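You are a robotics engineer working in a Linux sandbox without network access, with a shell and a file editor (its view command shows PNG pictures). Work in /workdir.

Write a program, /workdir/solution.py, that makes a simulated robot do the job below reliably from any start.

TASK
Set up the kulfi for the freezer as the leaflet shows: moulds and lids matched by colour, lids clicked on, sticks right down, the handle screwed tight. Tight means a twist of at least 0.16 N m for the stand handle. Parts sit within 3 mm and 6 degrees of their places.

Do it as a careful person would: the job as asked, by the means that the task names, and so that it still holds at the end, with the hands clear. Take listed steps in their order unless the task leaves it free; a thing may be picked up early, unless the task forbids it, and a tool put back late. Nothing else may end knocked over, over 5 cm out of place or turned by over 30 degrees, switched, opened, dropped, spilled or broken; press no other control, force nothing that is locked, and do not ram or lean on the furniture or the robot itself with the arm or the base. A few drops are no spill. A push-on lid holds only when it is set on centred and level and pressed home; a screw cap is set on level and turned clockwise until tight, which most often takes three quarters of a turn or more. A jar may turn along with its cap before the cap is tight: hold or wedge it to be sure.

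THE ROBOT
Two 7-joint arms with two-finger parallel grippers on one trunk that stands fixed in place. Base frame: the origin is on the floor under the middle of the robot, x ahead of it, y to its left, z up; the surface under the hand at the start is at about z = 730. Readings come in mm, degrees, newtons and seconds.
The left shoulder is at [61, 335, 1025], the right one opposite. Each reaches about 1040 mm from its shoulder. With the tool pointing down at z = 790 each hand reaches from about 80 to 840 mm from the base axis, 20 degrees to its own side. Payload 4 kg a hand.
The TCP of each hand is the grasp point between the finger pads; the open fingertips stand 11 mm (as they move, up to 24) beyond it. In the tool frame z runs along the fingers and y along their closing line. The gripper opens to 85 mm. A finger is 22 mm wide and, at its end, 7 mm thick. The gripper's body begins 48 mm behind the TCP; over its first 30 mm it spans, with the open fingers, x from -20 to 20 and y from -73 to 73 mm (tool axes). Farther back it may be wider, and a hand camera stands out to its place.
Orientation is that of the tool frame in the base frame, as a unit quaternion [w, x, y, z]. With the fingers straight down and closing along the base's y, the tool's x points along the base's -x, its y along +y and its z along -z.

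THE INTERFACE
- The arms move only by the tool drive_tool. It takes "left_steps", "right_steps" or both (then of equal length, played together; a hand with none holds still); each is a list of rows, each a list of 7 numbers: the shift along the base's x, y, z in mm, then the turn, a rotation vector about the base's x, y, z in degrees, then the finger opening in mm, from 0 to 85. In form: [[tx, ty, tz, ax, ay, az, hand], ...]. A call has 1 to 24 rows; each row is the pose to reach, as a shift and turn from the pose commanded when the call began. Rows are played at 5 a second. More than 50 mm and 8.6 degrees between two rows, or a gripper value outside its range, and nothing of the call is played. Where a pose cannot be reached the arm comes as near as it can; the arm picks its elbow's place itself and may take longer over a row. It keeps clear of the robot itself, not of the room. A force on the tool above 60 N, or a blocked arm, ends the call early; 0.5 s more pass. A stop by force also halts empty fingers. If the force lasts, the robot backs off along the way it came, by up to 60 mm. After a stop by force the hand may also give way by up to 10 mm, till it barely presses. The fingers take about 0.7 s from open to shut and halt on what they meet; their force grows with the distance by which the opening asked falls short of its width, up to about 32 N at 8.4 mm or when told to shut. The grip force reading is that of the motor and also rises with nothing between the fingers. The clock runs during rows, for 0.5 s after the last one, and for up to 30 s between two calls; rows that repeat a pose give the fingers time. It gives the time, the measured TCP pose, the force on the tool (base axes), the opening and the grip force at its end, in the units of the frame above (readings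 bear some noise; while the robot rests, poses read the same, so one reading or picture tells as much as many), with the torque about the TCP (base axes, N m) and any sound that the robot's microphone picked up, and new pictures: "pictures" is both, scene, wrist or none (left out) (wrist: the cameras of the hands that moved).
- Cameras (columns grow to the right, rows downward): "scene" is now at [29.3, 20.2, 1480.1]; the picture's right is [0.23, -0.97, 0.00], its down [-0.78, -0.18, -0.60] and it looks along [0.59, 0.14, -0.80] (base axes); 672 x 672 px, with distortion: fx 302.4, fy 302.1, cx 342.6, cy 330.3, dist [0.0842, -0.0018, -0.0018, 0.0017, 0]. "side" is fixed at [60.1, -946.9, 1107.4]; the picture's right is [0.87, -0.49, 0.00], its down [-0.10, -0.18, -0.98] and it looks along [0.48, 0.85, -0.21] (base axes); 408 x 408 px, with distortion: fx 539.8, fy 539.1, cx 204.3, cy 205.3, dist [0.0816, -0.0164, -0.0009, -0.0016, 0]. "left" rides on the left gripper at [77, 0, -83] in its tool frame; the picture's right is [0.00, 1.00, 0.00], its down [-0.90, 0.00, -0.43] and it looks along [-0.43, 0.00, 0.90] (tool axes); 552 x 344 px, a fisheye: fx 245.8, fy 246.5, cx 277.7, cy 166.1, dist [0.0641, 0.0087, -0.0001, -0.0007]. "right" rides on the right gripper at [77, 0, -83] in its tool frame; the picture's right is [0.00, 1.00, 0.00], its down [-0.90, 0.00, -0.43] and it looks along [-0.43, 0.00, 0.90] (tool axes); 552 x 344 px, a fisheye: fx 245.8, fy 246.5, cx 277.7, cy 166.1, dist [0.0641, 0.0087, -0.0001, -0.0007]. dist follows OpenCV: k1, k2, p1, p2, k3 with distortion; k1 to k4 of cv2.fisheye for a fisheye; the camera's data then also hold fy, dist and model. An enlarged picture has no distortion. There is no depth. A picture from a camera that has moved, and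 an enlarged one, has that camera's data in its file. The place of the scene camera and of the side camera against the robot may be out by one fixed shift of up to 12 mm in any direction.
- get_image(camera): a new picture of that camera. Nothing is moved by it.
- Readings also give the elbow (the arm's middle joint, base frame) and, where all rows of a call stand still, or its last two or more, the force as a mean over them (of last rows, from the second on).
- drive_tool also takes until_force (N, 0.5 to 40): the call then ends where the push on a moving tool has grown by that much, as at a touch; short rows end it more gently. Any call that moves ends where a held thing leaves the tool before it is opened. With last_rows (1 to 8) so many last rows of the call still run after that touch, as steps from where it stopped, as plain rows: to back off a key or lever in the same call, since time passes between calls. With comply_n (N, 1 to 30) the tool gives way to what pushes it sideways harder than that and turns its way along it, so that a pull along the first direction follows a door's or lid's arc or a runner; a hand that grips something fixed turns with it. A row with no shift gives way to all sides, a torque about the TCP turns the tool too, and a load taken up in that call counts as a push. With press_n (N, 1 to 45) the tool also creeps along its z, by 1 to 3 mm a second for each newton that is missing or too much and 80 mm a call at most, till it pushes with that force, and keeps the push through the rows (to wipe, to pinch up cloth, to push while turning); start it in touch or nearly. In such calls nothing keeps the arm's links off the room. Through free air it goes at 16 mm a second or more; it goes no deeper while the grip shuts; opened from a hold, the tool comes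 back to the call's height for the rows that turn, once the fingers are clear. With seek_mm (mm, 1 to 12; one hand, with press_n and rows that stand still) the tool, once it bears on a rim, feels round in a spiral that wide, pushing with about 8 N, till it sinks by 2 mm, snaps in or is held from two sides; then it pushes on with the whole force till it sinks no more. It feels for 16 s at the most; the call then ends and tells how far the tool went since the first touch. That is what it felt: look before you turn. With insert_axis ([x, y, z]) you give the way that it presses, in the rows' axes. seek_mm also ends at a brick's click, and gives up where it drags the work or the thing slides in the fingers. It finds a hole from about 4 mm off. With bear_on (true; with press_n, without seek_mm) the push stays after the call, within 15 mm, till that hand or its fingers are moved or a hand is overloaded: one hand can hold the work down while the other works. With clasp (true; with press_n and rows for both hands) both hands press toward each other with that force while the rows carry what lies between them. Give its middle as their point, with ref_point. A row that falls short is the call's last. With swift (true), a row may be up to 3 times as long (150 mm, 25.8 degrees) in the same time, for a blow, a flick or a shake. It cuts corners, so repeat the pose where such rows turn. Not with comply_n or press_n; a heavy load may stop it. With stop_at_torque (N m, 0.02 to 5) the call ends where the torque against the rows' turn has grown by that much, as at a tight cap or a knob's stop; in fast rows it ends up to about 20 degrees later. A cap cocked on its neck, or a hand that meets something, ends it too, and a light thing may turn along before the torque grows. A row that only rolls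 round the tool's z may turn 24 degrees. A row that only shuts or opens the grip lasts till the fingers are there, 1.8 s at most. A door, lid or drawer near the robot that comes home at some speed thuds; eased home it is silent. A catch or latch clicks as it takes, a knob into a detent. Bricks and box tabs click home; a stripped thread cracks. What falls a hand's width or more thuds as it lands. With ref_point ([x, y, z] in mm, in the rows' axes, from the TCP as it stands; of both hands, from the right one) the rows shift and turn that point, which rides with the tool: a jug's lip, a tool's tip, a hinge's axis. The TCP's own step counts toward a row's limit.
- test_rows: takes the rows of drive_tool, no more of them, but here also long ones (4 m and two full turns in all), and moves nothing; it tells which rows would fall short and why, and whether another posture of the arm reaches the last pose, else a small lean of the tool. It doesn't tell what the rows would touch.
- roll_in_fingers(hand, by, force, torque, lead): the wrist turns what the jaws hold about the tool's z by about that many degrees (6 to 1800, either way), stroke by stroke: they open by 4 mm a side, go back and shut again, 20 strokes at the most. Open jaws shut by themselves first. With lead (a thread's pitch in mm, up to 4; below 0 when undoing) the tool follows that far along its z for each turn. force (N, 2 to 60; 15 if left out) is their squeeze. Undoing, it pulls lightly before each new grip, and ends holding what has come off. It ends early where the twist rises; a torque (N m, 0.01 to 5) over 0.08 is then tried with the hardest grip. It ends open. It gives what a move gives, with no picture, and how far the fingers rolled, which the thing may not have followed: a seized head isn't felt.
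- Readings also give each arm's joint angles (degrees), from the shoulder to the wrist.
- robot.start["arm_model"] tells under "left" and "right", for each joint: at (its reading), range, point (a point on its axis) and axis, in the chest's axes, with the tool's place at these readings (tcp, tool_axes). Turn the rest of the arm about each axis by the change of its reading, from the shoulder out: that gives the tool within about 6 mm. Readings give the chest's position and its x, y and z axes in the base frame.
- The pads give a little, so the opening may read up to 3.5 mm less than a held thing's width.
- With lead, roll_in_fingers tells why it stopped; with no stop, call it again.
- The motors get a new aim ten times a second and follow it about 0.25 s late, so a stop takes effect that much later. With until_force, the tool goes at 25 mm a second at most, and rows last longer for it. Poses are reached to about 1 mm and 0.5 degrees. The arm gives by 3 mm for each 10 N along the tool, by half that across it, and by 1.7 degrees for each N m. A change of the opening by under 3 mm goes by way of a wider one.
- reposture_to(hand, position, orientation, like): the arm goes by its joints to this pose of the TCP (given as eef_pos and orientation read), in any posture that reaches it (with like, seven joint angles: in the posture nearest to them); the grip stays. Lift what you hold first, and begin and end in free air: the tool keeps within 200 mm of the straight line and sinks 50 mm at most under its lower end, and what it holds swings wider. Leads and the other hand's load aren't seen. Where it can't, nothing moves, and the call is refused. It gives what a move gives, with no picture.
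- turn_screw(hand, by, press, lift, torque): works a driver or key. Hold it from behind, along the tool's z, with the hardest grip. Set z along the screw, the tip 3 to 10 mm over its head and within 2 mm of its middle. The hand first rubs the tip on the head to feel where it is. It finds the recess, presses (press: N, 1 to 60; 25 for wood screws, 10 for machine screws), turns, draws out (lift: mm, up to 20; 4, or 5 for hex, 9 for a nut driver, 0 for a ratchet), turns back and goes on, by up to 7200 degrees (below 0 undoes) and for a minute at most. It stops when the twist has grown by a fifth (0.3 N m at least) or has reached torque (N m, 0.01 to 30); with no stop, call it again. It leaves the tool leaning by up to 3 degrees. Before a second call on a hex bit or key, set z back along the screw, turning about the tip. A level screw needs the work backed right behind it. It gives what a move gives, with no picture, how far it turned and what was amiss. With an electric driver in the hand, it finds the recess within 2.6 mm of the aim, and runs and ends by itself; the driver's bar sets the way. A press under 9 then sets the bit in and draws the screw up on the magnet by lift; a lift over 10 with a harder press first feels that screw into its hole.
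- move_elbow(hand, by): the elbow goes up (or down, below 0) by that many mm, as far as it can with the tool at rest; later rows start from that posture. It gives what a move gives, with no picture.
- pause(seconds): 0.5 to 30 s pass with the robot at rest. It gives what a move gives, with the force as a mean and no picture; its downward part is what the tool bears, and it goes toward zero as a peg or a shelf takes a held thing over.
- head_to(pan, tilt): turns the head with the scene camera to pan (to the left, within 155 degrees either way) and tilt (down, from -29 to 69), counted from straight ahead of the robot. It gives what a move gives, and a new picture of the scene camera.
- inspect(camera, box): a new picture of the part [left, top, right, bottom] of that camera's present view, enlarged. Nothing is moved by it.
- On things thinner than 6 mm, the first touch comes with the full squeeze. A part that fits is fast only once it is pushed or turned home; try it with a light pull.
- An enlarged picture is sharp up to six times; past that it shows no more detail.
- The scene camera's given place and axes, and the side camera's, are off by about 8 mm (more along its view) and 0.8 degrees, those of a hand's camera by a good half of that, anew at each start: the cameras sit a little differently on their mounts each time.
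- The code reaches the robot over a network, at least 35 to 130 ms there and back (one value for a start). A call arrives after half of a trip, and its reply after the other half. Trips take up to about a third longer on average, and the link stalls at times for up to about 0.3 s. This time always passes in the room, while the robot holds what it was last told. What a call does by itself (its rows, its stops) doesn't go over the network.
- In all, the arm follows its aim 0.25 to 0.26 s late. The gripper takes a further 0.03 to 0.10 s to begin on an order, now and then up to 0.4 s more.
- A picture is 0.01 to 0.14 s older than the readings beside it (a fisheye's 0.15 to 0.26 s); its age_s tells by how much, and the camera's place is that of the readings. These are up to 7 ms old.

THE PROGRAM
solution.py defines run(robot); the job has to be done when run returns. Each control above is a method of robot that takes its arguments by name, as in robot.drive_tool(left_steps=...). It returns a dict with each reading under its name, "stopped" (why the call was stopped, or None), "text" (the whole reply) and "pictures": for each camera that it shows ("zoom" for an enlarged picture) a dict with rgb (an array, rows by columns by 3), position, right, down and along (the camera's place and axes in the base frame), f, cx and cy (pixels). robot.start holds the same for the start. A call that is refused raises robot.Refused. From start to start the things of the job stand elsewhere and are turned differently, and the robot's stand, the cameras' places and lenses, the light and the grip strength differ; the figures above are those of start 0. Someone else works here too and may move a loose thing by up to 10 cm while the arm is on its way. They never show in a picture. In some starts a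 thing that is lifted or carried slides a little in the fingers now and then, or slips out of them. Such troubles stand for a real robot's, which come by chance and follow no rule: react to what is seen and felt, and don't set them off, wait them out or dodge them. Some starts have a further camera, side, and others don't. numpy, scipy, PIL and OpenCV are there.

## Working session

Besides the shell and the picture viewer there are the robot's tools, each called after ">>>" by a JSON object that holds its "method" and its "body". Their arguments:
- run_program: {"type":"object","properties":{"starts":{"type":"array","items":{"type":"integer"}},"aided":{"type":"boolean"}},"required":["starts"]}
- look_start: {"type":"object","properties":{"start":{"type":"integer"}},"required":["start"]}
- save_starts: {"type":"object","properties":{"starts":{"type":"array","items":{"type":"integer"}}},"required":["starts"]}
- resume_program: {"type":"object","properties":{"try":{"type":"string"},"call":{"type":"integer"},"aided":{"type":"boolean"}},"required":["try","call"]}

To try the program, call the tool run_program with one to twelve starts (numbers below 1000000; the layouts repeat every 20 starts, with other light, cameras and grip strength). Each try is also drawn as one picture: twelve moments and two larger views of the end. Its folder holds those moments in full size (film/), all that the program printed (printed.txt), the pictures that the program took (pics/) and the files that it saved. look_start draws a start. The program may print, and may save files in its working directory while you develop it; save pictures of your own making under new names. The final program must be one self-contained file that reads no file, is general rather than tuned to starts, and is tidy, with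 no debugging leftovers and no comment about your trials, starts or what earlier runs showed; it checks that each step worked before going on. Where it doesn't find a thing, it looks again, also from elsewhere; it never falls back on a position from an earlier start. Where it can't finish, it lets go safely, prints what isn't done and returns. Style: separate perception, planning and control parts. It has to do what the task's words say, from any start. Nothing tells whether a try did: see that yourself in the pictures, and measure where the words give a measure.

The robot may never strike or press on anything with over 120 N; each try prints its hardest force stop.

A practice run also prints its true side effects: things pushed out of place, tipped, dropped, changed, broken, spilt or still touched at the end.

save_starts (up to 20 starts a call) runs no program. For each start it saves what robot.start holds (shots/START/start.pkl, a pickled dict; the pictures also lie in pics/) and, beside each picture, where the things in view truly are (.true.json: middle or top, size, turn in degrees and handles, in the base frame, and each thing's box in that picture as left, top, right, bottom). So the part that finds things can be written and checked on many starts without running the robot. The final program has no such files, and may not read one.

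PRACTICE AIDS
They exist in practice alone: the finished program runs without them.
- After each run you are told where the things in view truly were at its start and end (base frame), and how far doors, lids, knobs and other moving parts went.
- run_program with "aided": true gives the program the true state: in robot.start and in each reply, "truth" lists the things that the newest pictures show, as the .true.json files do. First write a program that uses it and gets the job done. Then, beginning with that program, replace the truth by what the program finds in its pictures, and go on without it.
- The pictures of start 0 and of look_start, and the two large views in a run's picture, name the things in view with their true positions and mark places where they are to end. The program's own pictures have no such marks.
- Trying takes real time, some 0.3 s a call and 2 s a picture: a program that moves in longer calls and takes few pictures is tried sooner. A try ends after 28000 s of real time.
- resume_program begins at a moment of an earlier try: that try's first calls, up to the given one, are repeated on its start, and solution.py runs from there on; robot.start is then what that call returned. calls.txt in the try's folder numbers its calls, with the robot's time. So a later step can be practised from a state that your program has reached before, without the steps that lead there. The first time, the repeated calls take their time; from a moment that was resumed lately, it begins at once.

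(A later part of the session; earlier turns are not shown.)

```bash
cd /workdir/dev; ls; wc -l src/*; cat build.sh; cat src/10_head.py
```

```text
__pycache__
build.sh
cal0.py
cal1.py
cal2.py
cal3.py
collect.py
core0.py
dbg.py
dims.py
e1.py
e2.py
e3.py
e4.py
e5.py
e6.py
hook_drop.py
lg.sh
lib0.py
m0.npy
mont.py
off.py
sim0.py
sim1.py
src
src_025
src_030
sub.py
t1.py
t10.py
t11.py
t12.py
t13.py
t14.py
t15.py
t16.py
t17.py
t18.py
t19.py
t2.py
t20.py
t21.py
t22.py
t3.py
t4.py
t5.py
t6.py
t7.py
t8.py
t9.py
v
  202 src/10_head.py
  576 src/20_perception.py
  384 src/30_planning.py
  166 src/40_control.py
  426 src/50_job.py
 1754 total
#!/bin/bash
# build.sh [final] : joins the sources; without "final" the development hooks are appended
cd /workdir; cat dev/src/*.py > solution.py
[ "$1" = final ] || cat dev/dbg.py $1 >> solution.py
python3 -m py_compile solution.py
"""Sets up the kulfi moulds for the freezer: moulds, lids, sticks, then the handle.

Lengths are in mm, angles in degrees and forces in N, in the base frame unless said otherwise.
A pose of a hand is the array (x, y, z, yaw, lean, roll): at yaw 0 its camera is on the far
side, and lean tips the fingers from straight down toward the camera's side.
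"""
from collections import Counter
from dataclasses import dataclass, field, replace
from itertools import product

import cv2
import numpy as np
from scipy.optimize import least_squares, linear_sum_assignment
from scipy.spatial.transform import Rotation

# ======================================================================================
# The parts and the gripper
# ======================================================================================

TABLE = 730.0
UP = np.array([0.0, 0.0, 1.0])
COLOURS = ("green", "orange", "pink")           # round the stand, anticlockwise, twice
SIDES = ("left", "right")
STEPS = ("mould", "lid", "stick", "handle")     # in the leaflet's order

# Every part is round. Its section is a polygon of (radius, height), anticlockwise.
SECTIONS = {kind: np.array(corners, float) for kind, corners in {
    "base": [(0, 0), (90, 0), (90, 4), (0, 4)],
    "ring": [(18.5, 0), (25.9, 0), (25.9, 4.9), (19.5, 4.9)],
    "mould": [(0, 0), (12.7, 0), (20.7, 88), (0, 88)],
    "filling": [(5.9, 86), (19, 86), (19, 86.8), (5.9, 86.8)],
    "lid": [(0, 0), (24, 0), (24, 11), (7.8, 14), (7.8, 19), (0, 19)],
    "stick": [(0, 0), (2.1, 0.6), (3, 2.5), (3, 122.5), (2.1, 124.4), (0, 125)],
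    "handle": [(0, 0), (11, 0), (11, 22), (7, 30), (7, 98), (15.4, 100), (15.4, 118), (0, 118)],
}.items()}
SLOT_RADIUS = 63.0                              # from the stand's middle to a ring's
STUD_TOP = 68.0                                 # heights are above the table
RACKS = {"mould": (130, 200, 22), "stick": (47, 260, 30)}       # width, length and height
RACK_HEIGHT = RACKS["stick"][2]
RACK_FLOOR = 5.0
SEATS = {"ring": 50.6, "mould": 5.0, "lid": 82.6, "stick": 30.0, "handle": 55.0}


class Trouble(Exception):
    """A step did not work out."""


def unit(vector):
    return vector / np.maximum(np.linalg.norm(vector, axis=-1, keepdims=True), 1e-9)


def bearing(degrees):
    return np.array([np.cos(np.radians(degrees)), np.sin(np.radians(degrees)), 0.0])


def turn_by(rotation_vector):
    return Rotation.from_rotvec(rotation_vector, degrees=True).as_matrix()


def angle_between(a, b):
    return float(np.degrees(np.arctan2(np.linalg.norm(np.cross(a, b)), a @ b)))


def turn_between(a, b):
    """The least rotation that takes one direction to another."""
    return turn_by(angle_between(a, b) * unit(np.cross(a, b)))


def apart(a, b):
    """Distance between two points as seen from above."""
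    return float(np.hypot(a[0] - b[0], a[1] - b[1]))


def tool_axes(pose):
    """The tool's axes, as columns."""
    angles = [pose[3], -pose[4], pose[5]]
    return Rotation.from_euler("ZYX", angles, degrees=True).as_matrix() * [1, -1, -1]


def turn_apart(a, b):
    """The angle between the attitudes of two poses."""
    return float(np.degrees(Rotation.from_matrix(tool_axes(a).T @ tool_axes(b)).magnitude()))


@dataclass(eq=False)
class Part:
    kind: str
    colour: str
    foot: np.ndarray
    axes: np.ndarray = field(default_factory=lambda: np.eye(3))
    score: float = 0.0
    stray: bool = False                         # it has moved, and was seen only from afar

    @property
    def axis(self):
        return self.axes[:, 2]

    @property
    def radius(self):
        return SECTIONS[self.kind][:, 0].max()

    @property
    def length(self):
        return SECTIONS[self.kind][:, 1].max()

    @property
    def tilt(self):
        return angle_between(self.axis, UP)

    @property
    def middle(self):
        return self.at(self.length / 2)

    @property
    def lowest(self):
        radii, heights = SECTIONS[self.kind].T
        return (self.foot[2] + heights * self.axis[2] - radii * np.hypot(*self.axis[:2])).min()

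    @property
    def name(self):
        return f"{self.colour} {self.kind}" if self.colour in COLOURS else self.kind

    def at(self, height):
        return self.foot + height * self.axis

    def moved(self, shift, rotation=np.eye(3), pivot=np.zeros(3)):
        foot = pivot + rotation @ (self.foot - pivot) + shift
        return replace(self, foot=foot, axes=rotation @ self.axes)

    def reversed(self):
        """The part turned end over end, about the middle of its widest stretch."""
        radii, heights = SECTIONS[self.kind].T
        return self.moved(0, turn_by(180 * self.axes[:, 0]), self.at(heights[radii == self.radius].mean()))

    def radius_at(self, height):
        section = SECTIONS[self.kind]
        return np.interp(height, section[1:-1, 1], section[1:-1, 0], left=-1, right=-1)

    def contains(self, points):
        height = (points - self.foot) @ self.axis
        radius = np.linalg.norm(points - self.foot - height[..., None] * self.axis, axis=-1)
        return (radius < self.radius_at(height)) & (radius >= SECTIONS[self.kind][0, 0])


@dataclass
class Stand:
    middle: np.ndarray
    yaw: float
    slots: list = field(default_factory=lambda: [[] for _ in range(6)])     # the kinds in each
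    has_handle: bool = False

    def seat(self, kind, slot):
        """A part in its place."""
        if kind == "handle":
            return Part(kind, "white", self.middle + SEATS[kind] * UP)
        foot = self.middle + SLOT_RADIUS * bearing(self.yaw + 60 * slot) + SEATS[kind] * UP
        return Part(kind, "straw" if kind == "stick" else COLOURS[slot % 3], foot)

    def frame(self):
        return [Part("base", "white", self.middle)] + [self.seat("ring", k) for k in range(6)]

    def contents(self):
        parts = [self.seat(kind, k) for k in range(6) for kind in self.slots[k]]
        return parts + [self.seat("handle", None)] * self.has_handle

    def vacancies(self, kind):
        """The slots that still lack a part of this kind."""
        if kind == "handle":
            return [] if self.has_handle else [None]
        return [slot for slot in range(6) if kind not in self.slots[slot]]

    def wants(self):
        """The parts that it still lacks, each in its place."""
        return [self.seat(kind, slot) for kind in STEPS for slot in self.vacancies(kind)]

    def follow(self, base):
        """Takes over the place of the base, as fitted from frame()."""
        self.middle = base.foot
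        self.yaw += float(np.degrees(np.arctan2(base.axes[1, 0], base.axes[0, 0])))


def fingertip(gap):
    """How far the fingertips stand beyond the TCP at this opening."""
    return float(np.interp(gap, [0, 30, 48, 60, 85], [23.9, 23.4, 21.1, 18.9, 10.8]))


def gripper_boxes(gap):
    """The gripper and the wrist as boxes (low corner, high corner) in the tool frame."""
    tip, inner = fingertip(gap), gap / 2
    finger = [(11, inner, inner + 7.5, tip - 38, tip),
              (11, inner + 7.5, inner + 13, tip - 38, tip - 18),
              (11, inner + 13, inner + 20, tip - 38, tip - 28),
              (14, inner, inner + 30, tip - 46, tip - 38),
              (20, inner, max(inner + 32, 55), -78, tip - 46)]
    boxes = [((-x, y0, z0), (x, y1, z1)) for x, y0, y1, z0, z1 in finger]
    boxes += [((-x, -y1, z0), (x, -y0, z1)) for x, y0, y1, z0, z1 in finger]
    boxes += [((-38, -42, -140), (38, 42, -62)), ((-46, -46, -350), (46, 46, -140)),
              ((38, -25, -122), (100, 25, -68)), ((46, -45, -178), (85, 45, -138)),
              ((-59, -28, -122), (-38, 28, -82))]
    return np.array(boxes, float)
```

```bash
cd /workdir/dev; cat src/20_perception.py
```

```text
# ======================================================================================
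# Perception: parts are found by laying their outlines over the hand cameras' pictures
# ======================================================================================

def tint(rgb, colour):
    """How strongly each pixel shows a colour; a step of one is a clear edge."""
    red, green, blue = np.moveaxis(rgb, -1, 0)
    total = red + green + blue + 20
    if colour == "pink":
        return (red + blue - 2 * green) / total / 0.2
    if colour == "green":
        return (2 * green - red - blue) / total / 0.2
    if colour == "orange":
        return np.minimum(red - blue, 2.5 * (green - blue)) / total / 0.17
    if colour == "straw":
        return np.maximum(np.minimum(1.6 * green - blue - 0.6 * red, 4 * (red - green)) / total / 0.05, -0.2)
    return np.log(np.minimum(green, 1.3 * blue) + 15) / 0.3


def sample(image, pixels):
    flat = np.asarray(pixels, np.float32).reshape(-1, pixels.shape[-2], 2)
    values = cv2.remap(image, flat, None, cv2.INTER_LINEAR, borderMode=cv2.BORDER_REPLICATE)
    return values.reshape(pixels.shape[:-1] + image.shape[2:])


class Camera:
    """A hand's camera: its lens, its given place on the tool, and the error of that place."""

    def __init__(self, picture, pose):
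        axes = tool_axes(pose)
        self.lens = picture
        self.offset = (picture["position"] - pose[:3]) @ axes
        self.axes = np.array([picture["right"], picture["down"], picture["along"]]) @ axes
        self.error = np.zeros(6)                # shift and turn, in the camera's own axes

    def box_round(self, pose, centre, radius):
        """The square of the fisheye picture that shows a ball."""
        ray = self.axes @ ((centre - pose[:3]) @ tool_axes(pose) - self.offset)
        angle = np.arctan2(np.hypot(*ray[:2]), ray[2])
        bent = angle * (1 + np.polyval([*self.lens["dist"][::-1], 0], angle ** 2))
        middle = self.lens["f"] * bent * unit(ray[:2]) + [self.lens["cx"], self.lens["cy"]]
        size = np.array(self.lens["rgb"].shape[1::-1]) - 1
        half = min(self.lens["f"] * np.arctan(radius / np.linalg.norm(ray)), size.min() / 2)
        middle = np.clip(middle, half, size - half)
        return [int(edge) for edge in (*(middle - half), *(middle + half))]


class View:
    """An enlarged picture of a hand's camera, with the hand's state when it was taken."""

    def __init__(self, picture, camera, pose, gap):
        self.picture, self.camera, self.pose, self.gap = picture, camera, pose, gap
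        self.rgb = cv2.GaussianBlur(picture["rgb"].astype(np.float32), (0, 0), 0.6)
        self.tints = {}

    def tint(self, colour):
        if colour not in self.tints:
            self.tints[colour] = tint(self.rgb, colour).astype(np.float32)
        return self.tints[colour]

    def optics(self, error=None):
        """The camera's true place, and the matrix that takes a ray to a pixel."""
        error = self.camera.error if error is None else error
        picture = self.picture
        axes = np.array([picture["right"], picture["down"], picture["along"]])
        lens = np.array([[picture["f"], 0, picture["cx"]], [0, picture["f"], picture["cy"]], UP])
        return picture["position"] + error[:3] @ axes, lens @ turn_by(error[3:]).T @ axes

    @property
    def eye(self):
        return self.optics()[0]

    def project(self, points, error=None):
        eye, matrix = self.optics(error)
        rays = (points - eye) @ matrix.T
        return rays[..., :2] / np.maximum(rays[..., 2:], 1.0)

    def in_frame(self, pixels):
        return ((pixels > 3) & (pixels < np.array(self.rgb.shape[1::-1]) - 4)).all(-1)

    def behind_fingers(self, points):
        axes = tool_axes(self.pose)
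        eye = (self.eye - self.pose[:3]) @ axes
        rays = (points - self.eye) @ axes + 1e-9
        fingers = gripper_boxes(self.gap)[:10] + np.array([-1.0, 1.0])[:, None] * [1.2, 0.3, 1.2]
        times = (fingers - eye)[None] / rays[:, None, None]
        enter, leave = times.min(2).max(2), times.max(2).min(2)
        return ((enter < leave) & (enter < 1.02) & (leave > 0)).any(1)


def silhouette(part, eye, spacing):
    """Points where rays from the eye graze the part, and the outward direction at each."""
    section = SECTIONS[part.kind]
    sides = np.roll(section, -1, 0) - section
    normals = unit(sides[:, ::-1] * [1, -1])
    local = (eye - part.foot) @ part.axes
    distance, azimuth = max(np.hypot(*local[:2]), 1e-6), np.arctan2(local[1], local[0])
    rows = []                                   # radius, height, angle, normal in the section
    for i, (radius, height) in enumerate(section):
        before, after = normals[i - 1], normals[i]
        if radius > 0 and before[0] * after[1] > before[1] * after[0]:
            count = max(8, int(2 * np.pi * radius / spacing))
            angle = np.linspace(0, 2 * np.pi, count, endpoint=False)
            ray = np.c_[distance * np.cos(angle - azimuth) - radius, np.full(count, local[2] - height)]
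            normal = unit(np.abs(ray @ after)[:, None] * before + np.abs(ray @ before)[:, None] * after)
            rim = np.c_[np.tile((radius, height), (count, 1)), angle, normal]
            rows.append(rim[(ray @ before > 0) != (ray @ after > 0)])
        if after[0] > 1e-6:
            cosine = (radius - after[1] * (local[2] - height) / after[0]) / distance
            ray = unit(np.array([np.sqrt(max(distance ** 2 - radius ** 2, 0)), local[2] - height]))
            count = int(np.linalg.norm(sides[i]) * max(ray[0], 0.3) / spacing + 0.5)
            for sign in (-1, 1) if abs(cosine) < 1 and count else ():
                line = section[i] + np.outer((np.arange(count) + 0.5) / count, sides[i])
                rows.append(np.c_[line, np.tile((azimuth + sign * np.arccos(cosine), *after), (count, 1))])
    radius, height, angle, outward, upward = np.concatenate(rows).T
    cos, sin = np.cos(angle), np.sin(angle)
    points = np.c_[radius * cos, radius * sin, height] @ part.axes.T + part.foot
    return points, np.c_[outward * cos, outward * sin, upward] @ part.axes.T


def outline(part, eye, spacing, others=(), floor=-np.inf):
    """The silhouette, less what is hidden and what stands against its own colour."""
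    points, normals = silhouette(part, eye, spacing)
    steps = np.r_[-90:-20:5, -20:20:1.5, 20:120:4]
    rays = (points + 0.8 * normals)[:, None] + unit(eye - points)[:, None] * steps[:, None]
    keep = points[:, 2] > floor
    for other in (part, *others):
        span = steps > (-np.inf if other.colour == part.colour else 0)
        keep &= ~other.contains(rays[:, span]).any(1)
    return points[keep], normals[keep]


def scan(view, part, shifts, reach, others=(), floor=-np.inf):
    """For each shift of the part, how much of its outline shows (nan where out of sight).

    reach is how far inside and outside of the outline the colours are compared.
    """
    eye, matrix = view.optics()
    points, normals = outline(part, eye, min(5.0, part.radius), others, floor)
    seen = view.in_frame(view.project(points)) & ~view.behind_fingers(points)
    if seen.sum() < max(6, 0.4 * len(points)):
        return np.full(len(shifts), np.nan)
    moves = (shifts @ matrix.T).astype(np.float32)[:, None]
    levels = []
    for offset in (-reach, -min(reach, 0.7), reach):
        rays = ((points + offset * normals - eye)[seen] @ matrix.T).astype(np.float32) + moves
        levels.append(sample(view.tint(part.colour), rays[..., :2] / rays[..., 2:]))
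    contrast = np.clip(np.maximum(levels[0], levels[1]) - levels[2], -0.3, 1)
    rightward = normals[seen] @ np.cross(part.axis, eye - part.foot) > 0
    halves = [contrast[:, half].mean(1) for half in (rightward, ~rightward) if half.any()]
    return 0.5 * contrast.mean(1) + 0.5 * np.min(halves, 0)


def find_edges(view, colour, points, normals, window):
    """Looks across an outline for the part's edge: pixels, directions, and which were found."""
    pixels = view.project(points)
    along = view.project(points + 0.01 * np.cross(normals, unit(points - view.eye))) - pixels
    across = unit(along[:, ::-1] * [1, -1])
    across *= np.sign(((view.project(points + 0.01 * normals) - pixels) * across).sum(1))[:, None]
    offsets = np.arange(-window - 3, window + 3.1, 0.5)
    lines = pixels[:, None] + across[:, None] * offsets[:, None]
    rgb, level = sample(view.rgb, lines), sample(view.tint(colour), lines)
    jump = np.linalg.norm(rgb[:, :-6] - rgb[:, 6:], axis=2) / (rgb[:, :-6] + rgb[:, 6:] + 40).mean(2)
    strength = level[:, :-6] - level[:, 6:] + jump * (2.0 if colour in COLOURS else 5.0)
    if colour == "white":
        strength = np.maximum(strength, jump * 6.0)
    offsets, strength = offsets[6:-6], strength[:, 3:-3]
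    best = (strength * (1 - 0.4 * (offsets / window) ** 2)).argmax(1)
    slope = np.linalg.norm(rgb[:, 2:] - rgb[:, :-2], axis=2) ** 2
    near = np.take_along_axis(slope, best[:, None] + np.arange(2, 9), 1) + 1e-6
    place = offsets[best] + near @ np.linspace(-1.5, 1.5, 7) / near.sum(1)
    return pixels + across * place[:, None], across, strength.max(1) > 0.45


def fit(views, parts, freedom, others=(), floor=-np.inf, pivot=None, calibrate=False,
        windows=(8, 4, 2.5)):
    """Moves the parts, as one body, till their outlines lie on the pictures' edges.

    Each row of freedom is a way in which they may move, as a shift and a turn about the pivot
    of the size to be expected. With calibrate the camera's error is fitted too. Returns the
    parts, each scored by the share of its visible outline that lies on an edge.
    """
    pivot = parts[0].foot if pivot is None else pivot
    camera, count = views[0].camera, len(freedom)
    values = np.zeros(count + 6 * calibrate)

    def motion(x):
        twist = x[:count] @ freedom
        return twist[:3], turn_by(twist[3:])

    def misses(x, marks):
        shift, rotation = motion(x)
        error = camera.error + x[count:] * [6, 6, 10, 1, 1, 1] if calibrate else None
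        return [((view.project((points - pivot) @ rotation.T + pivot + shift, error) - edges)
                 * across).sum(1) for view, _, points, edges, across in marks]

    for window in windows:
        shift, rotation = motion(values)
        placed = [part.moved(shift, rotation, pivot) for part in parts]
        marks, expected = [], np.zeros(len(parts))
        for view in views:
            for i, part in enumerate(placed):
                rest = [other for other in (*placed, *others) if other is not part]
                points, normals = outline(part, view.eye, min(1.5, part.radius / 3), rest, floor)
                seen = view.in_frame(view.project(points)) & ~view.behind_fingers(points)
                if seen.any():
                    edges, across, found = find_edges(view, part.colour, points[seen], normals[seen], window)
                    home = (points[seen] - pivot - shift) @ rotation + pivot
                    marks.append((view, i, home[found], edges[found], across[found]))
                    expected[i] += seen.sum()
        if not marks:
            return [replace(part, score=0.0) for part in parts]
        scale = window / 4

        def residuals(x):
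            miss = np.concatenate(misses(x, marks)) / scale
            return np.r_[np.sign(miss) * np.sqrt(np.log1p(miss ** 2)), 2 * x]

        values = least_squares(residuals, values, max_nfev=15).x
        if calibrate:
            camera.error = camera.error + values[count:] * [6, 6, 10, 1, 1, 1]
            values[count:] = 0
    hits = np.zeros(len(parts))
    for (view, i, *_), miss in zip(marks, misses(values, marks)):
        pixel_size = np.linalg.norm(parts[i].foot - view.eye) / view.picture["f"]
        slack = 1.0 if parts[i].kind == "handle" else 0.35
        hits[i] += (np.abs(miss) < max(1.2, slack / pixel_size)).sum()
    return [replace(part.moved(*motion(values), pivot), score=hit / max(total, 25))
            for part, hit, total in zip(parts, hits, expected)]


def freedom_of(*sizes, axes=np.eye(3)):
    """Shifts along and turns about the given axes, of these six sizes (0: not free)."""
    ways = np.kron(np.eye(2), axes.T) * np.array(sizes, float)[:, None]
    return ways[np.array(sizes) > 0]


def grid(xs, ys):
    return np.stack([*np.meshgrid(xs, ys, indexing="ij"), np.zeros((len(xs), len(ys)))], -1)


def score_map(views, part, places, floor=-np.inf, tile_size=50):
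    """How well the part would explain the pictures at each place of a grid."""
    total, weight = np.zeros(places.shape[:2]), np.full(places.shape[:2], 0.2)
    step = places[1, 0, 0] - places[0, 0, 0]
    size = int(tile_size / step)
    for i in range(0, places.shape[0], size):
        for j in range(0, places.shape[1], size):
            tile = np.s_[i:i + size, j:j + size]
            middle = places[tile].mean((0, 1))
            shifts = (places[tile] - middle).reshape(-1, 3)
            here = part.moved(middle)
            for view in views:
                if view.in_frame(view.project(here.at(0.8 * part.length))):
                    scores = scan(view, here, shifts, min(step, 2.6), floor=floor)
                    if np.isfinite(scores[0]):
                        total[tile] += scores.reshape(total[tile].shape)
                        weight[tile] += 1
    return total / weight


def peaks(scores, places, least, spacing):
    """The indices of the best places of a score map, best first."""
    scores, found = scores.copy(), []
    while scores.max() > least and len(found) < 20:
        best = np.unravel_index(scores.argmax(), scores.shape)
        found.append(best)
        scores[np.linalg.norm(places - places[best], axis=-1) < spacing] = 0
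    return found


def hidden_below(part):
    """The height under which a standing part may be hidden by a rack."""
    return TABLE + RACK_HEIGHT + 2 if part.kind in ("mould", "stick", "handle") else -np.inf


def fit_standing(views, part, others=()):
    """Fits a part that stands on the table or in a rack."""
    rise, tilt = {"mould": (3, 0), "lid": (0.5, 0), "stick": (1, 2), "handle": (2, 1)}[part.kind]
    return fit(views, [part], freedom_of(4, 4, rise, tilt, tilt, 0), others, hidden_below(part),
               pivot=part.at(part.length), windows=(6, 4, 2.5))[0]


def filling_of(mould):
    return replace(mould, kind="filling", colour="cream")


def find_stand(views, stand, places):
    """Searches a grid of places for the six rings or what stands in them.

    The stand's two halves look alike, so the turn nearest to the known one is taken.
    """
    tops = [(slot, stand.seat((["ring"] + kinds[:2])[-1], slot)) for slot, kinds in enumerate(stand.slots)]
    tops += [(slot, filling_of(top)) for slot, top in tops if top.kind == "mould"]
    tops = [(slot, replace(top, foot=top.foot * UP)) for slot, top in tops]
    step = places[1, 0, 0] - places[0, 0, 0]
    best = (0.0, None, 0.0)
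    for view in views:
        maps = {name: cv2.dilate(score_map([view], top, places, floor=top.at(top.length - 25)[2]),
< truncated lines 300-310 >
...st[2])


def fit_stand(views, stand, others=(), calibrate=False, windows=(12, 6, 3, 2.5)):
    """Fits the stand's base and rings, and takes the result over if it is a good one."""
    frame = fit(views, stand.frame(), freedom_of(5, 5, 0, 0, 0, 4), [*stand.contents(), *others],
                calibrate=calibrate, windows=windows)
    scores = sorted(part.score for part in frame)
    if np.mean(scores[-3:]) < 0.5:
        return False
    stand.follow(frame[0])
    return True


def find_standing(views, stand, board, racks, places):
    """The parts that the stand still lacks, as far as they stand on the table or in the racks."""
    wanted = [part.name for part in stand.wants()]
    found = []

    def take(part, scores, least):
        fitted = []
        for index in peaks(scores, places, least, max(2 * part.radius, 22)):
            place, score = places[index], scores[index]
            here = part.moved(place)
            taken = np.r_[columns_of([*found, stand.frame()[0]])[:, :3], board[:, :3]]
            if (np.hypot(*(taken[:, :2] - place[:2]).T) > taken[:, 2] + max(part.radius - 14, 4)).all():
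                here = fit_standing(views, here, [*found, *stand.frame(), *stand.contents()])
                fitted.append(replace(here, score=(here.score + score) / 2))
        fitted.sort(key=lambda other: -other.score)
        found.extend(other for other in fitted[:wanted.count(part.name)] if other.score > least + 0.15)

    for lid in (Part("lid", colour, TABLE * UP) for colour in COLOURS):
        if lid.name in wanted:
            take(lid, score_map(views, lid, places), 0.55)
    foot = (TABLE + RACK_FLOOR / 2) * UP
    if stand.vacancies("mould"):
        filled = score_map(views, Part("filling", "cream", foot), places)
        moulds = [Part("mould", colour, foot) for colour in COLOURS]
        walls = [cv2.dilate(score_map(views, mould, places, hidden_below(mould)), np.ones((3, 3)))
                 for mould in moulds]
        for mould, wall in zip(moulds, walls):
            take(mould, (wall >= np.max(walls, 0)) * (0.6 * filled + 0.4 * wall), 0.52)
    handle = Part("handle", "white", foot)
    take(handle, score_map(views, handle, places, hidden_below(handle)), 0.45)
    stick = Part("stick", "straw", (TABLE + RACK_FLOOR) * UP)
    racked = np.zeros(places.shape[:2], bool)
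    for x, y, radius, _ in racks[racks[:, 3] == TABLE + RACKS["stick"][2]]:
        racked |= np.hypot(places[..., 0] - x, places[..., 1] - y) < radius + 10
    take(stick, racked * score_map(views, stick, places, TABLE + 70), 0.35)
    return found


def fit_fallen(views, ray, guess, known):
    """Fits a part of which one view has shown the outline, but neither distance nor slope."""
    shifts = np.arange(-20, 130, 3)[:, None] * ray / ray[2]
    hinge, limit = unit(np.cross(ray, guess.axis)), 180 if guess.kind == "lid" else 65
    guesses = []
    for swing in np.arange(-limit, limit, 400 / guess.length):
        swung = guess.moved(0, turn_by(swing * hinge), guess.middle)
        scores = np.array([scan(view, swung, shifts, 2.0) for view in views])
        scores = np.nansum(scores, 0) / (np.isfinite(scores).sum(0) + 0.5)
        scores[swung.lowest + shifts[:, 2] < TABLE - 5] = 0
        guesses.append(replace(swung.moved(shifts[scores.argmax()]), score=scores.max()))
    guesses.sort(key=lambda other: -other.score)
    return max((fit_loosely(views, other, known) for other in guesses[:3]), key=lambda other: other.score)


def circle_on(part, radius, height):
    return part.at(height) + radius * np.array([bearing(angle) for angle in range(0, 360, 10)]) @ part.axes.T


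def fit_loosely(views, part, known):
    """Fits a part in any attitude. Its score also tells how well its colour stands out."""
    part = fit(views, [part], freedom_of(3, 3, 3, 4, 4, 4), known, pivot=part.middle, windows=(6, 4, 2.5))[0]
    contrasts = np.array([scan(view, part, np.zeros((1, 3)), 2.0, known)[0] for view in views])
    contrast = np.nansum(contrasts) / (np.isfinite(contrasts).sum() + 0.3)
    if part.kind == "lid":                      # unlike a mould's top, it is coloured all over
        face = [view.project(circle_on(part, 14, 11)) for view in views]
        levels = [sample(view.tint(part.colour), pixels)[view.in_frame(pixels)] for view, pixels in zip(views, face)]
        contrast *= np.clip(np.r_[(*levels, 1)] / 0.8 - 0.5, 0, 1).mean()
    return replace(part, score=(part.score + contrast) / 2)


def right_way_round(views, lid, known):
    """A lid's outline is much the same from both sides, but its hollow has a bright rim."""
    lid = lid if lid.axis[2] > 0 else lid.reversed()
    rim, hollow = (np.array([sample(view.rgb, view.project(circle_on(lid, radius, 11))).mean(1)
                             for view in views]) for radius in (22.5, 18.5))
    return fit_loosely(views, lid.reversed() if np.median(rim / (hollow + 1)) > 1.3 else lid, known)


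def mistaken_for(guess, known):
    """Whether a guess has been fitted to a part that is already known."""
    if guess.kind == known.kind and apart(guess.middle, known.middle) < guess.radius + 3:
        return True
    return known.contains(np.array([guess.at(share * guess.length) for share in (0.65, 0.9)])).any()


def find_fallen(views, likely, places, known, board):
    """A dropped part, or None. It may be in one of the likely poses, or lie anywhere."""
    part = likely[0]
    step = 500 / part.length + part.radius / 4
    tilts = product((45, 90), range(0, 360, 30)) if part.kind == "lid" else product([87], np.arange(0, 360, step))
    ends = {"lid": [0], "stick": []}.get(part.kind, [0, 180])
    shapes = [replace(part, foot=-part.length / 2 * axes[:, 2], axes=axes)
              for axes in (turn_by(tilt * bearing(yaw)) for tilt, yaw in (*tilts, *product(ends, [0])))]
    shapes = [shape.moved((TABLE + (10 if shape.tilt % 180 < 1 else 0) - shape.lowest) * UP) for shape in shapes]
    alike = [other for other in known if other.colour == part.colour]
    found = [fit_loosely(views, guess, known) for guess in likely]
    for view in views:
        maps = np.array([score_map([view], shape, places, tile_size=100) for shape in shapes])
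        guesses = []
        for index in peaks(maps.max(0), places, 0.4, 25):
            guess = shapes[maps[:, index[0], index[1]].argmax()].moved(places[index])
            ray = unit(view.eye - guess.middle)
            line = guess.middle + np.arange(-20, 200, 2.0)[:, None] * ray
            on_board = (np.hypot(*(board[:, :2] - guess.middle[:2]).T) < 15).any()
            if not on_board and not any(other.contains(line).any() for other in alike):
                guesses.append((ray, guess))
        found += [fit_fallen(views, ray, guess, known) for ray, guess in guesses[:5]]
        found = [guess for guess in found if not any(mistaken_for(guess, other) for other in alike)]
        best = max(found, key=lambda other: other.score, default=None)
        if best is not None and best.score > 0.72:
            break
    if best is None or best.score < 0.58:
        return None
    return right_way_round(views, best, known) if part.kind == "lid" and abs(best.axis[2]) > 0.5 else best


def find_board(views, stand, places):
    """The leaflet, as upright columns (x, y, radius, top): a wide pale area that leans back."""
    lightest = np.full(places.shape[:2], np.inf)
    for view in views:
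        pixels = view.project(places + TABLE * UP)
        level = np.where(view.in_frame(pixels), sample(view.tint("white"), pixels), np.nan)
        ahead = places[..., 0] > stand.middle[0] - SLOT_RADIUS
        lightest = np.fmin(lightest, level - np.nanpercentile(level[ahead], 25))
    pale = (lightest > 1.2) & np.isfinite(lightest) & (places[..., 0] > stand.middle[0])
    pale &= np.linalg.norm((places - stand.middle)[..., :2], axis=-1) > 105
    step = places[1, 0, 0] - places[0, 0, 0]
    count, labels, stats, _ = cv2.connectedComponentsWithStats(pale.astype(np.uint8))
    if count < 2 or stats[1:, cv2.CC_STAT_AREA].max() * step ** 2 < 10000:
        return np.zeros((0, 4))
    board = labels == 1 + stats[1:, cv2.CC_STAT_AREA].argmax()
    board = np.maximum.accumulate(board, 0)
    depth = np.cumsum(board, 0) * step
    every = np.s_[::int(15 / step), ::int(15 / step)]
    keep = board[every] & (depth[every] < 150)
    tops = TABLE + np.minimum(20 + 2.4 * depth[every][keep], 280)
    return np.c_[places[every][keep][:, :2], np.full(len(tops), 11.0), tops]


def find_racks(views, stand, places):
    """The wooden racks, as upright columns: the brownest rectangles of their sizes."""
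    wood, seen = np.zeros((2, *places.shape[:2]), np.float32)
    for view in views:
        pixels = view.project(places + (TABLE + RACK_HEIGHT) * UP)
        wood += view.in_frame(pixels) * np.clip(sample(view.tint("orange"), pixels), 0, 1)
        seen += view.in_frame(pixels)
    wood /= seen + 0.2
    remoteness = np.linalg.norm((places - stand.middle)[..., :2], axis=-1) / 2000
    span = (places[1, 0, 0] - places[0, 0, 0]) * np.arange(-64, 65)
    columns = []
    for *size, height in RACKS.values():
        half, best = np.array(size) / 2, (0.0, None, None)
        for axes in (turn_by(yaw * UP) for yaw in range(0, 180, 2)):
            outside = (np.abs(grid(span, span) @ axes)[..., :2] - half).max(-1)
            inner, outer = (outside <= 0) & (outside > -12), (outside > 0) & (outside < 12)
            contrast = cv2.filter2D(wood, -1, inner / inner.sum() - outer / outer.sum()) - remoteness
            if contrast.max() > best[0]:
                best = (contrast.max(), places[np.unravel_index(contrast.argmax(), contrast.shape)], axes)
        if best[0] > 0.1:
            cells = grid(*(np.linspace(12 - h, h - 12, int(h / 9.5)) for h in half)).reshape(-1, 3)
            columns += [(x, y, 15, TABLE + height) for x, y, _ in best[1] + cells @ best[2].T]
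    return np.array(columns).reshape(-1, 4)


def find_near(view, part, others, floor=-np.inf, radius=10):
    """Shifts a part to the best match within a few mm, as a start for a fit."""
    span = np.arange(-radius, radius + 0.1)
    shifts = grid(span, span).reshape(-1, 3)
    scores = scan(view, part, shifts, 1.5, others, floor)
    if not np.isfinite(scores[0]):
        return part
    return part.moved(shifts[np.argmax(scores - 0.005 * np.linalg.norm(shifts, axis=1))])


def find_seated(view, stand, kind, slot, others):
    """Fits a part that is in its place in the stand. A mould is known by its filling."""
    part = stand.seat(kind, slot)
    others = [other for other in (*stand.frame(), *stand.contents(), *others)
              if other.kind != kind or apart(other.foot, part.foot) > 1]
    if kind == "mould":
        part = filling_of(part)
    return fit([view], [find_near(view, part, others, radius=5)], freedom_of(3, 3, 0.5, 0, 0, 0), others,
               windows=(2.5, 2) if kind == "mould" else (5, 3, 2.5))[0]


def squared_up(part, pose, height):
    """The part as the pads leave it when they close on it at this height: midway between them."""
    across, pivot = tool_axes(pose)[:, 1], part.at(height)
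    rotation = turn_between(part.axis, part.axis - across * (across @ part.axis))
    return part.moved(across * (across @ (pose[:3] - pivot)), rotation, pivot)


def find_held(view, part, grip_point, axes, others):
    """The pose of a part in a tool with these axes. It counts as slid if that fits clearly better."""

    def settle(guess):
        swing = 8 if part.kind == "lid" else 1.5
        return fit([view], [guess], freedom_of(2, 1, 2, 1, swing, 0, axes=axes), others,
                   pivot=grip_point, windows=(7, 4, 2.5, 2.5))[0]

    def evidence(guess, handicap=0.0):
        points, _ = outline(guess, view.eye, 1.5, others)
        return (~view.behind_fingers(points)).sum() * (guess.score - 0.3 - handicap)

    best = settle(part)
    if best.score > 0.85:
        return best
    shifts = grid(np.arange(-12, 12.1, 1.2), np.arange(-8, 20.1, 1.2)).reshape(-1, 3) @ axes[:, [0, 2, 1]].T
    guesses, step = [], min(5.0, 200 / part.length)
    for swing in step * np.arange(-int(25 / step), int(25 / step) + 1):
        swung = part.moved(0, turn_by(swing * axes[:, 1]), grip_point)
        scores = np.nan_to_num(scan(view, swung, shifts, 1.5, others))
        scores -= 0.005 * (np.linalg.norm(shifts, axis=1) + abs(swing))
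        guesses.append(replace(swung.moved(shifts[scores.argmax()]), score=scores.max()))
    guesses.sort(key=lambda guess: -guess.score)
    slid = max(map(settle, guesses[:5]), key=evidence)
    return slid if slid.score > best.score + 0.1 and evidence(slid, 0.1) > evidence(best) else best


def find_slide(view, stick):
    """How far a held stick has slid down: its upper end shows dark in the slit between the pads."""
    heights = np.arange(98, 142, 0.5)
    level = np.log(sample(view.rgb, view.project(stick.foot + np.outer(heights, stick.axis))).mean(1) + 8)
    rise = level[6:] - level[:-6]
    slant = np.linalg.norm(np.cross(stick.axis, unit(view.eye - stick.at(stick.length))))
    slide = stick.length - 4.5 + stick.radius / slant - heights[3 + rise.argmax()]
    return slide if rise.max() > 0.8 and slide > 3 + 2 / slant else 0.0


def find_tip(view, stick, grip_point):
    """The pose of a held stick, from where its rounded end stands out against what is behind."""
    axes = tool_axes(view.pose)
    guesses = [stick.moved(0, turn_by(swing * axes[:, 1] + skew * axes[:, 0]), grip_point)
               for swing in np.arange(-18, 18.1, 0.2) for skew in np.arange(-1, 1.1, 0.2)]
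    ends = np.array([guess.at(2.5) for guess in guesses])
    ahead = unit(np.cross(axes[:, 1], ends - view.eye))[:, None]
    angles = np.radians([-90, -90, -90, -55, -20, 0, 20, 55, 90, 90, 90])[:, None]
    back = np.array([7, 4, 1, 0, 0, 0, 0, 0, 1, 4, 7])[:, None]
    outward = np.cos(angles) * ahead + np.sin(angles) * axes[:, 1]
    inside, outside = (view.project(ends[:, None] - back * ahead + radius * outward)
                       for radius in (2.0, 4.2))
    colours, beyond = (np.log(sample(view.rgb, pixels) + 12) for pixels in (inside, outside))
    contrast = np.linalg.norm(colours - beyond, axis=2)
    unevenness = np.linalg.norm(colours - np.median(colours, 1, keepdims=True), axis=2)
    evidence = np.tanh(contrast / 0.35) - np.tanh(unevenness / 0.5)
    scores = np.min([evidence[:, group].mean(1) for group in (np.s_[:4], np.s_[4:7], np.s_[7:])], 0)
    red, green, blue = np.median(colours, 1).T
    scores *= view.in_frame(outside).all(1) & (red > green + 0.05) & (green > blue + 0.1) & (green > 3.9)
    ranks = scores - 0.004 * np.linalg.norm(ends - stick.at(2.5), axis=1)
    best = ranks.argmax()
    near = (np.linalg.norm(ends - ends[best], axis=1) < 1.5) & (scores >= scores[best] - 0.1)
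    middle = np.linalg.norm(ends - ends[near].mean(0), axis=1).argmin()
    return replace(guesses[middle], score=float(scores[best]))
```

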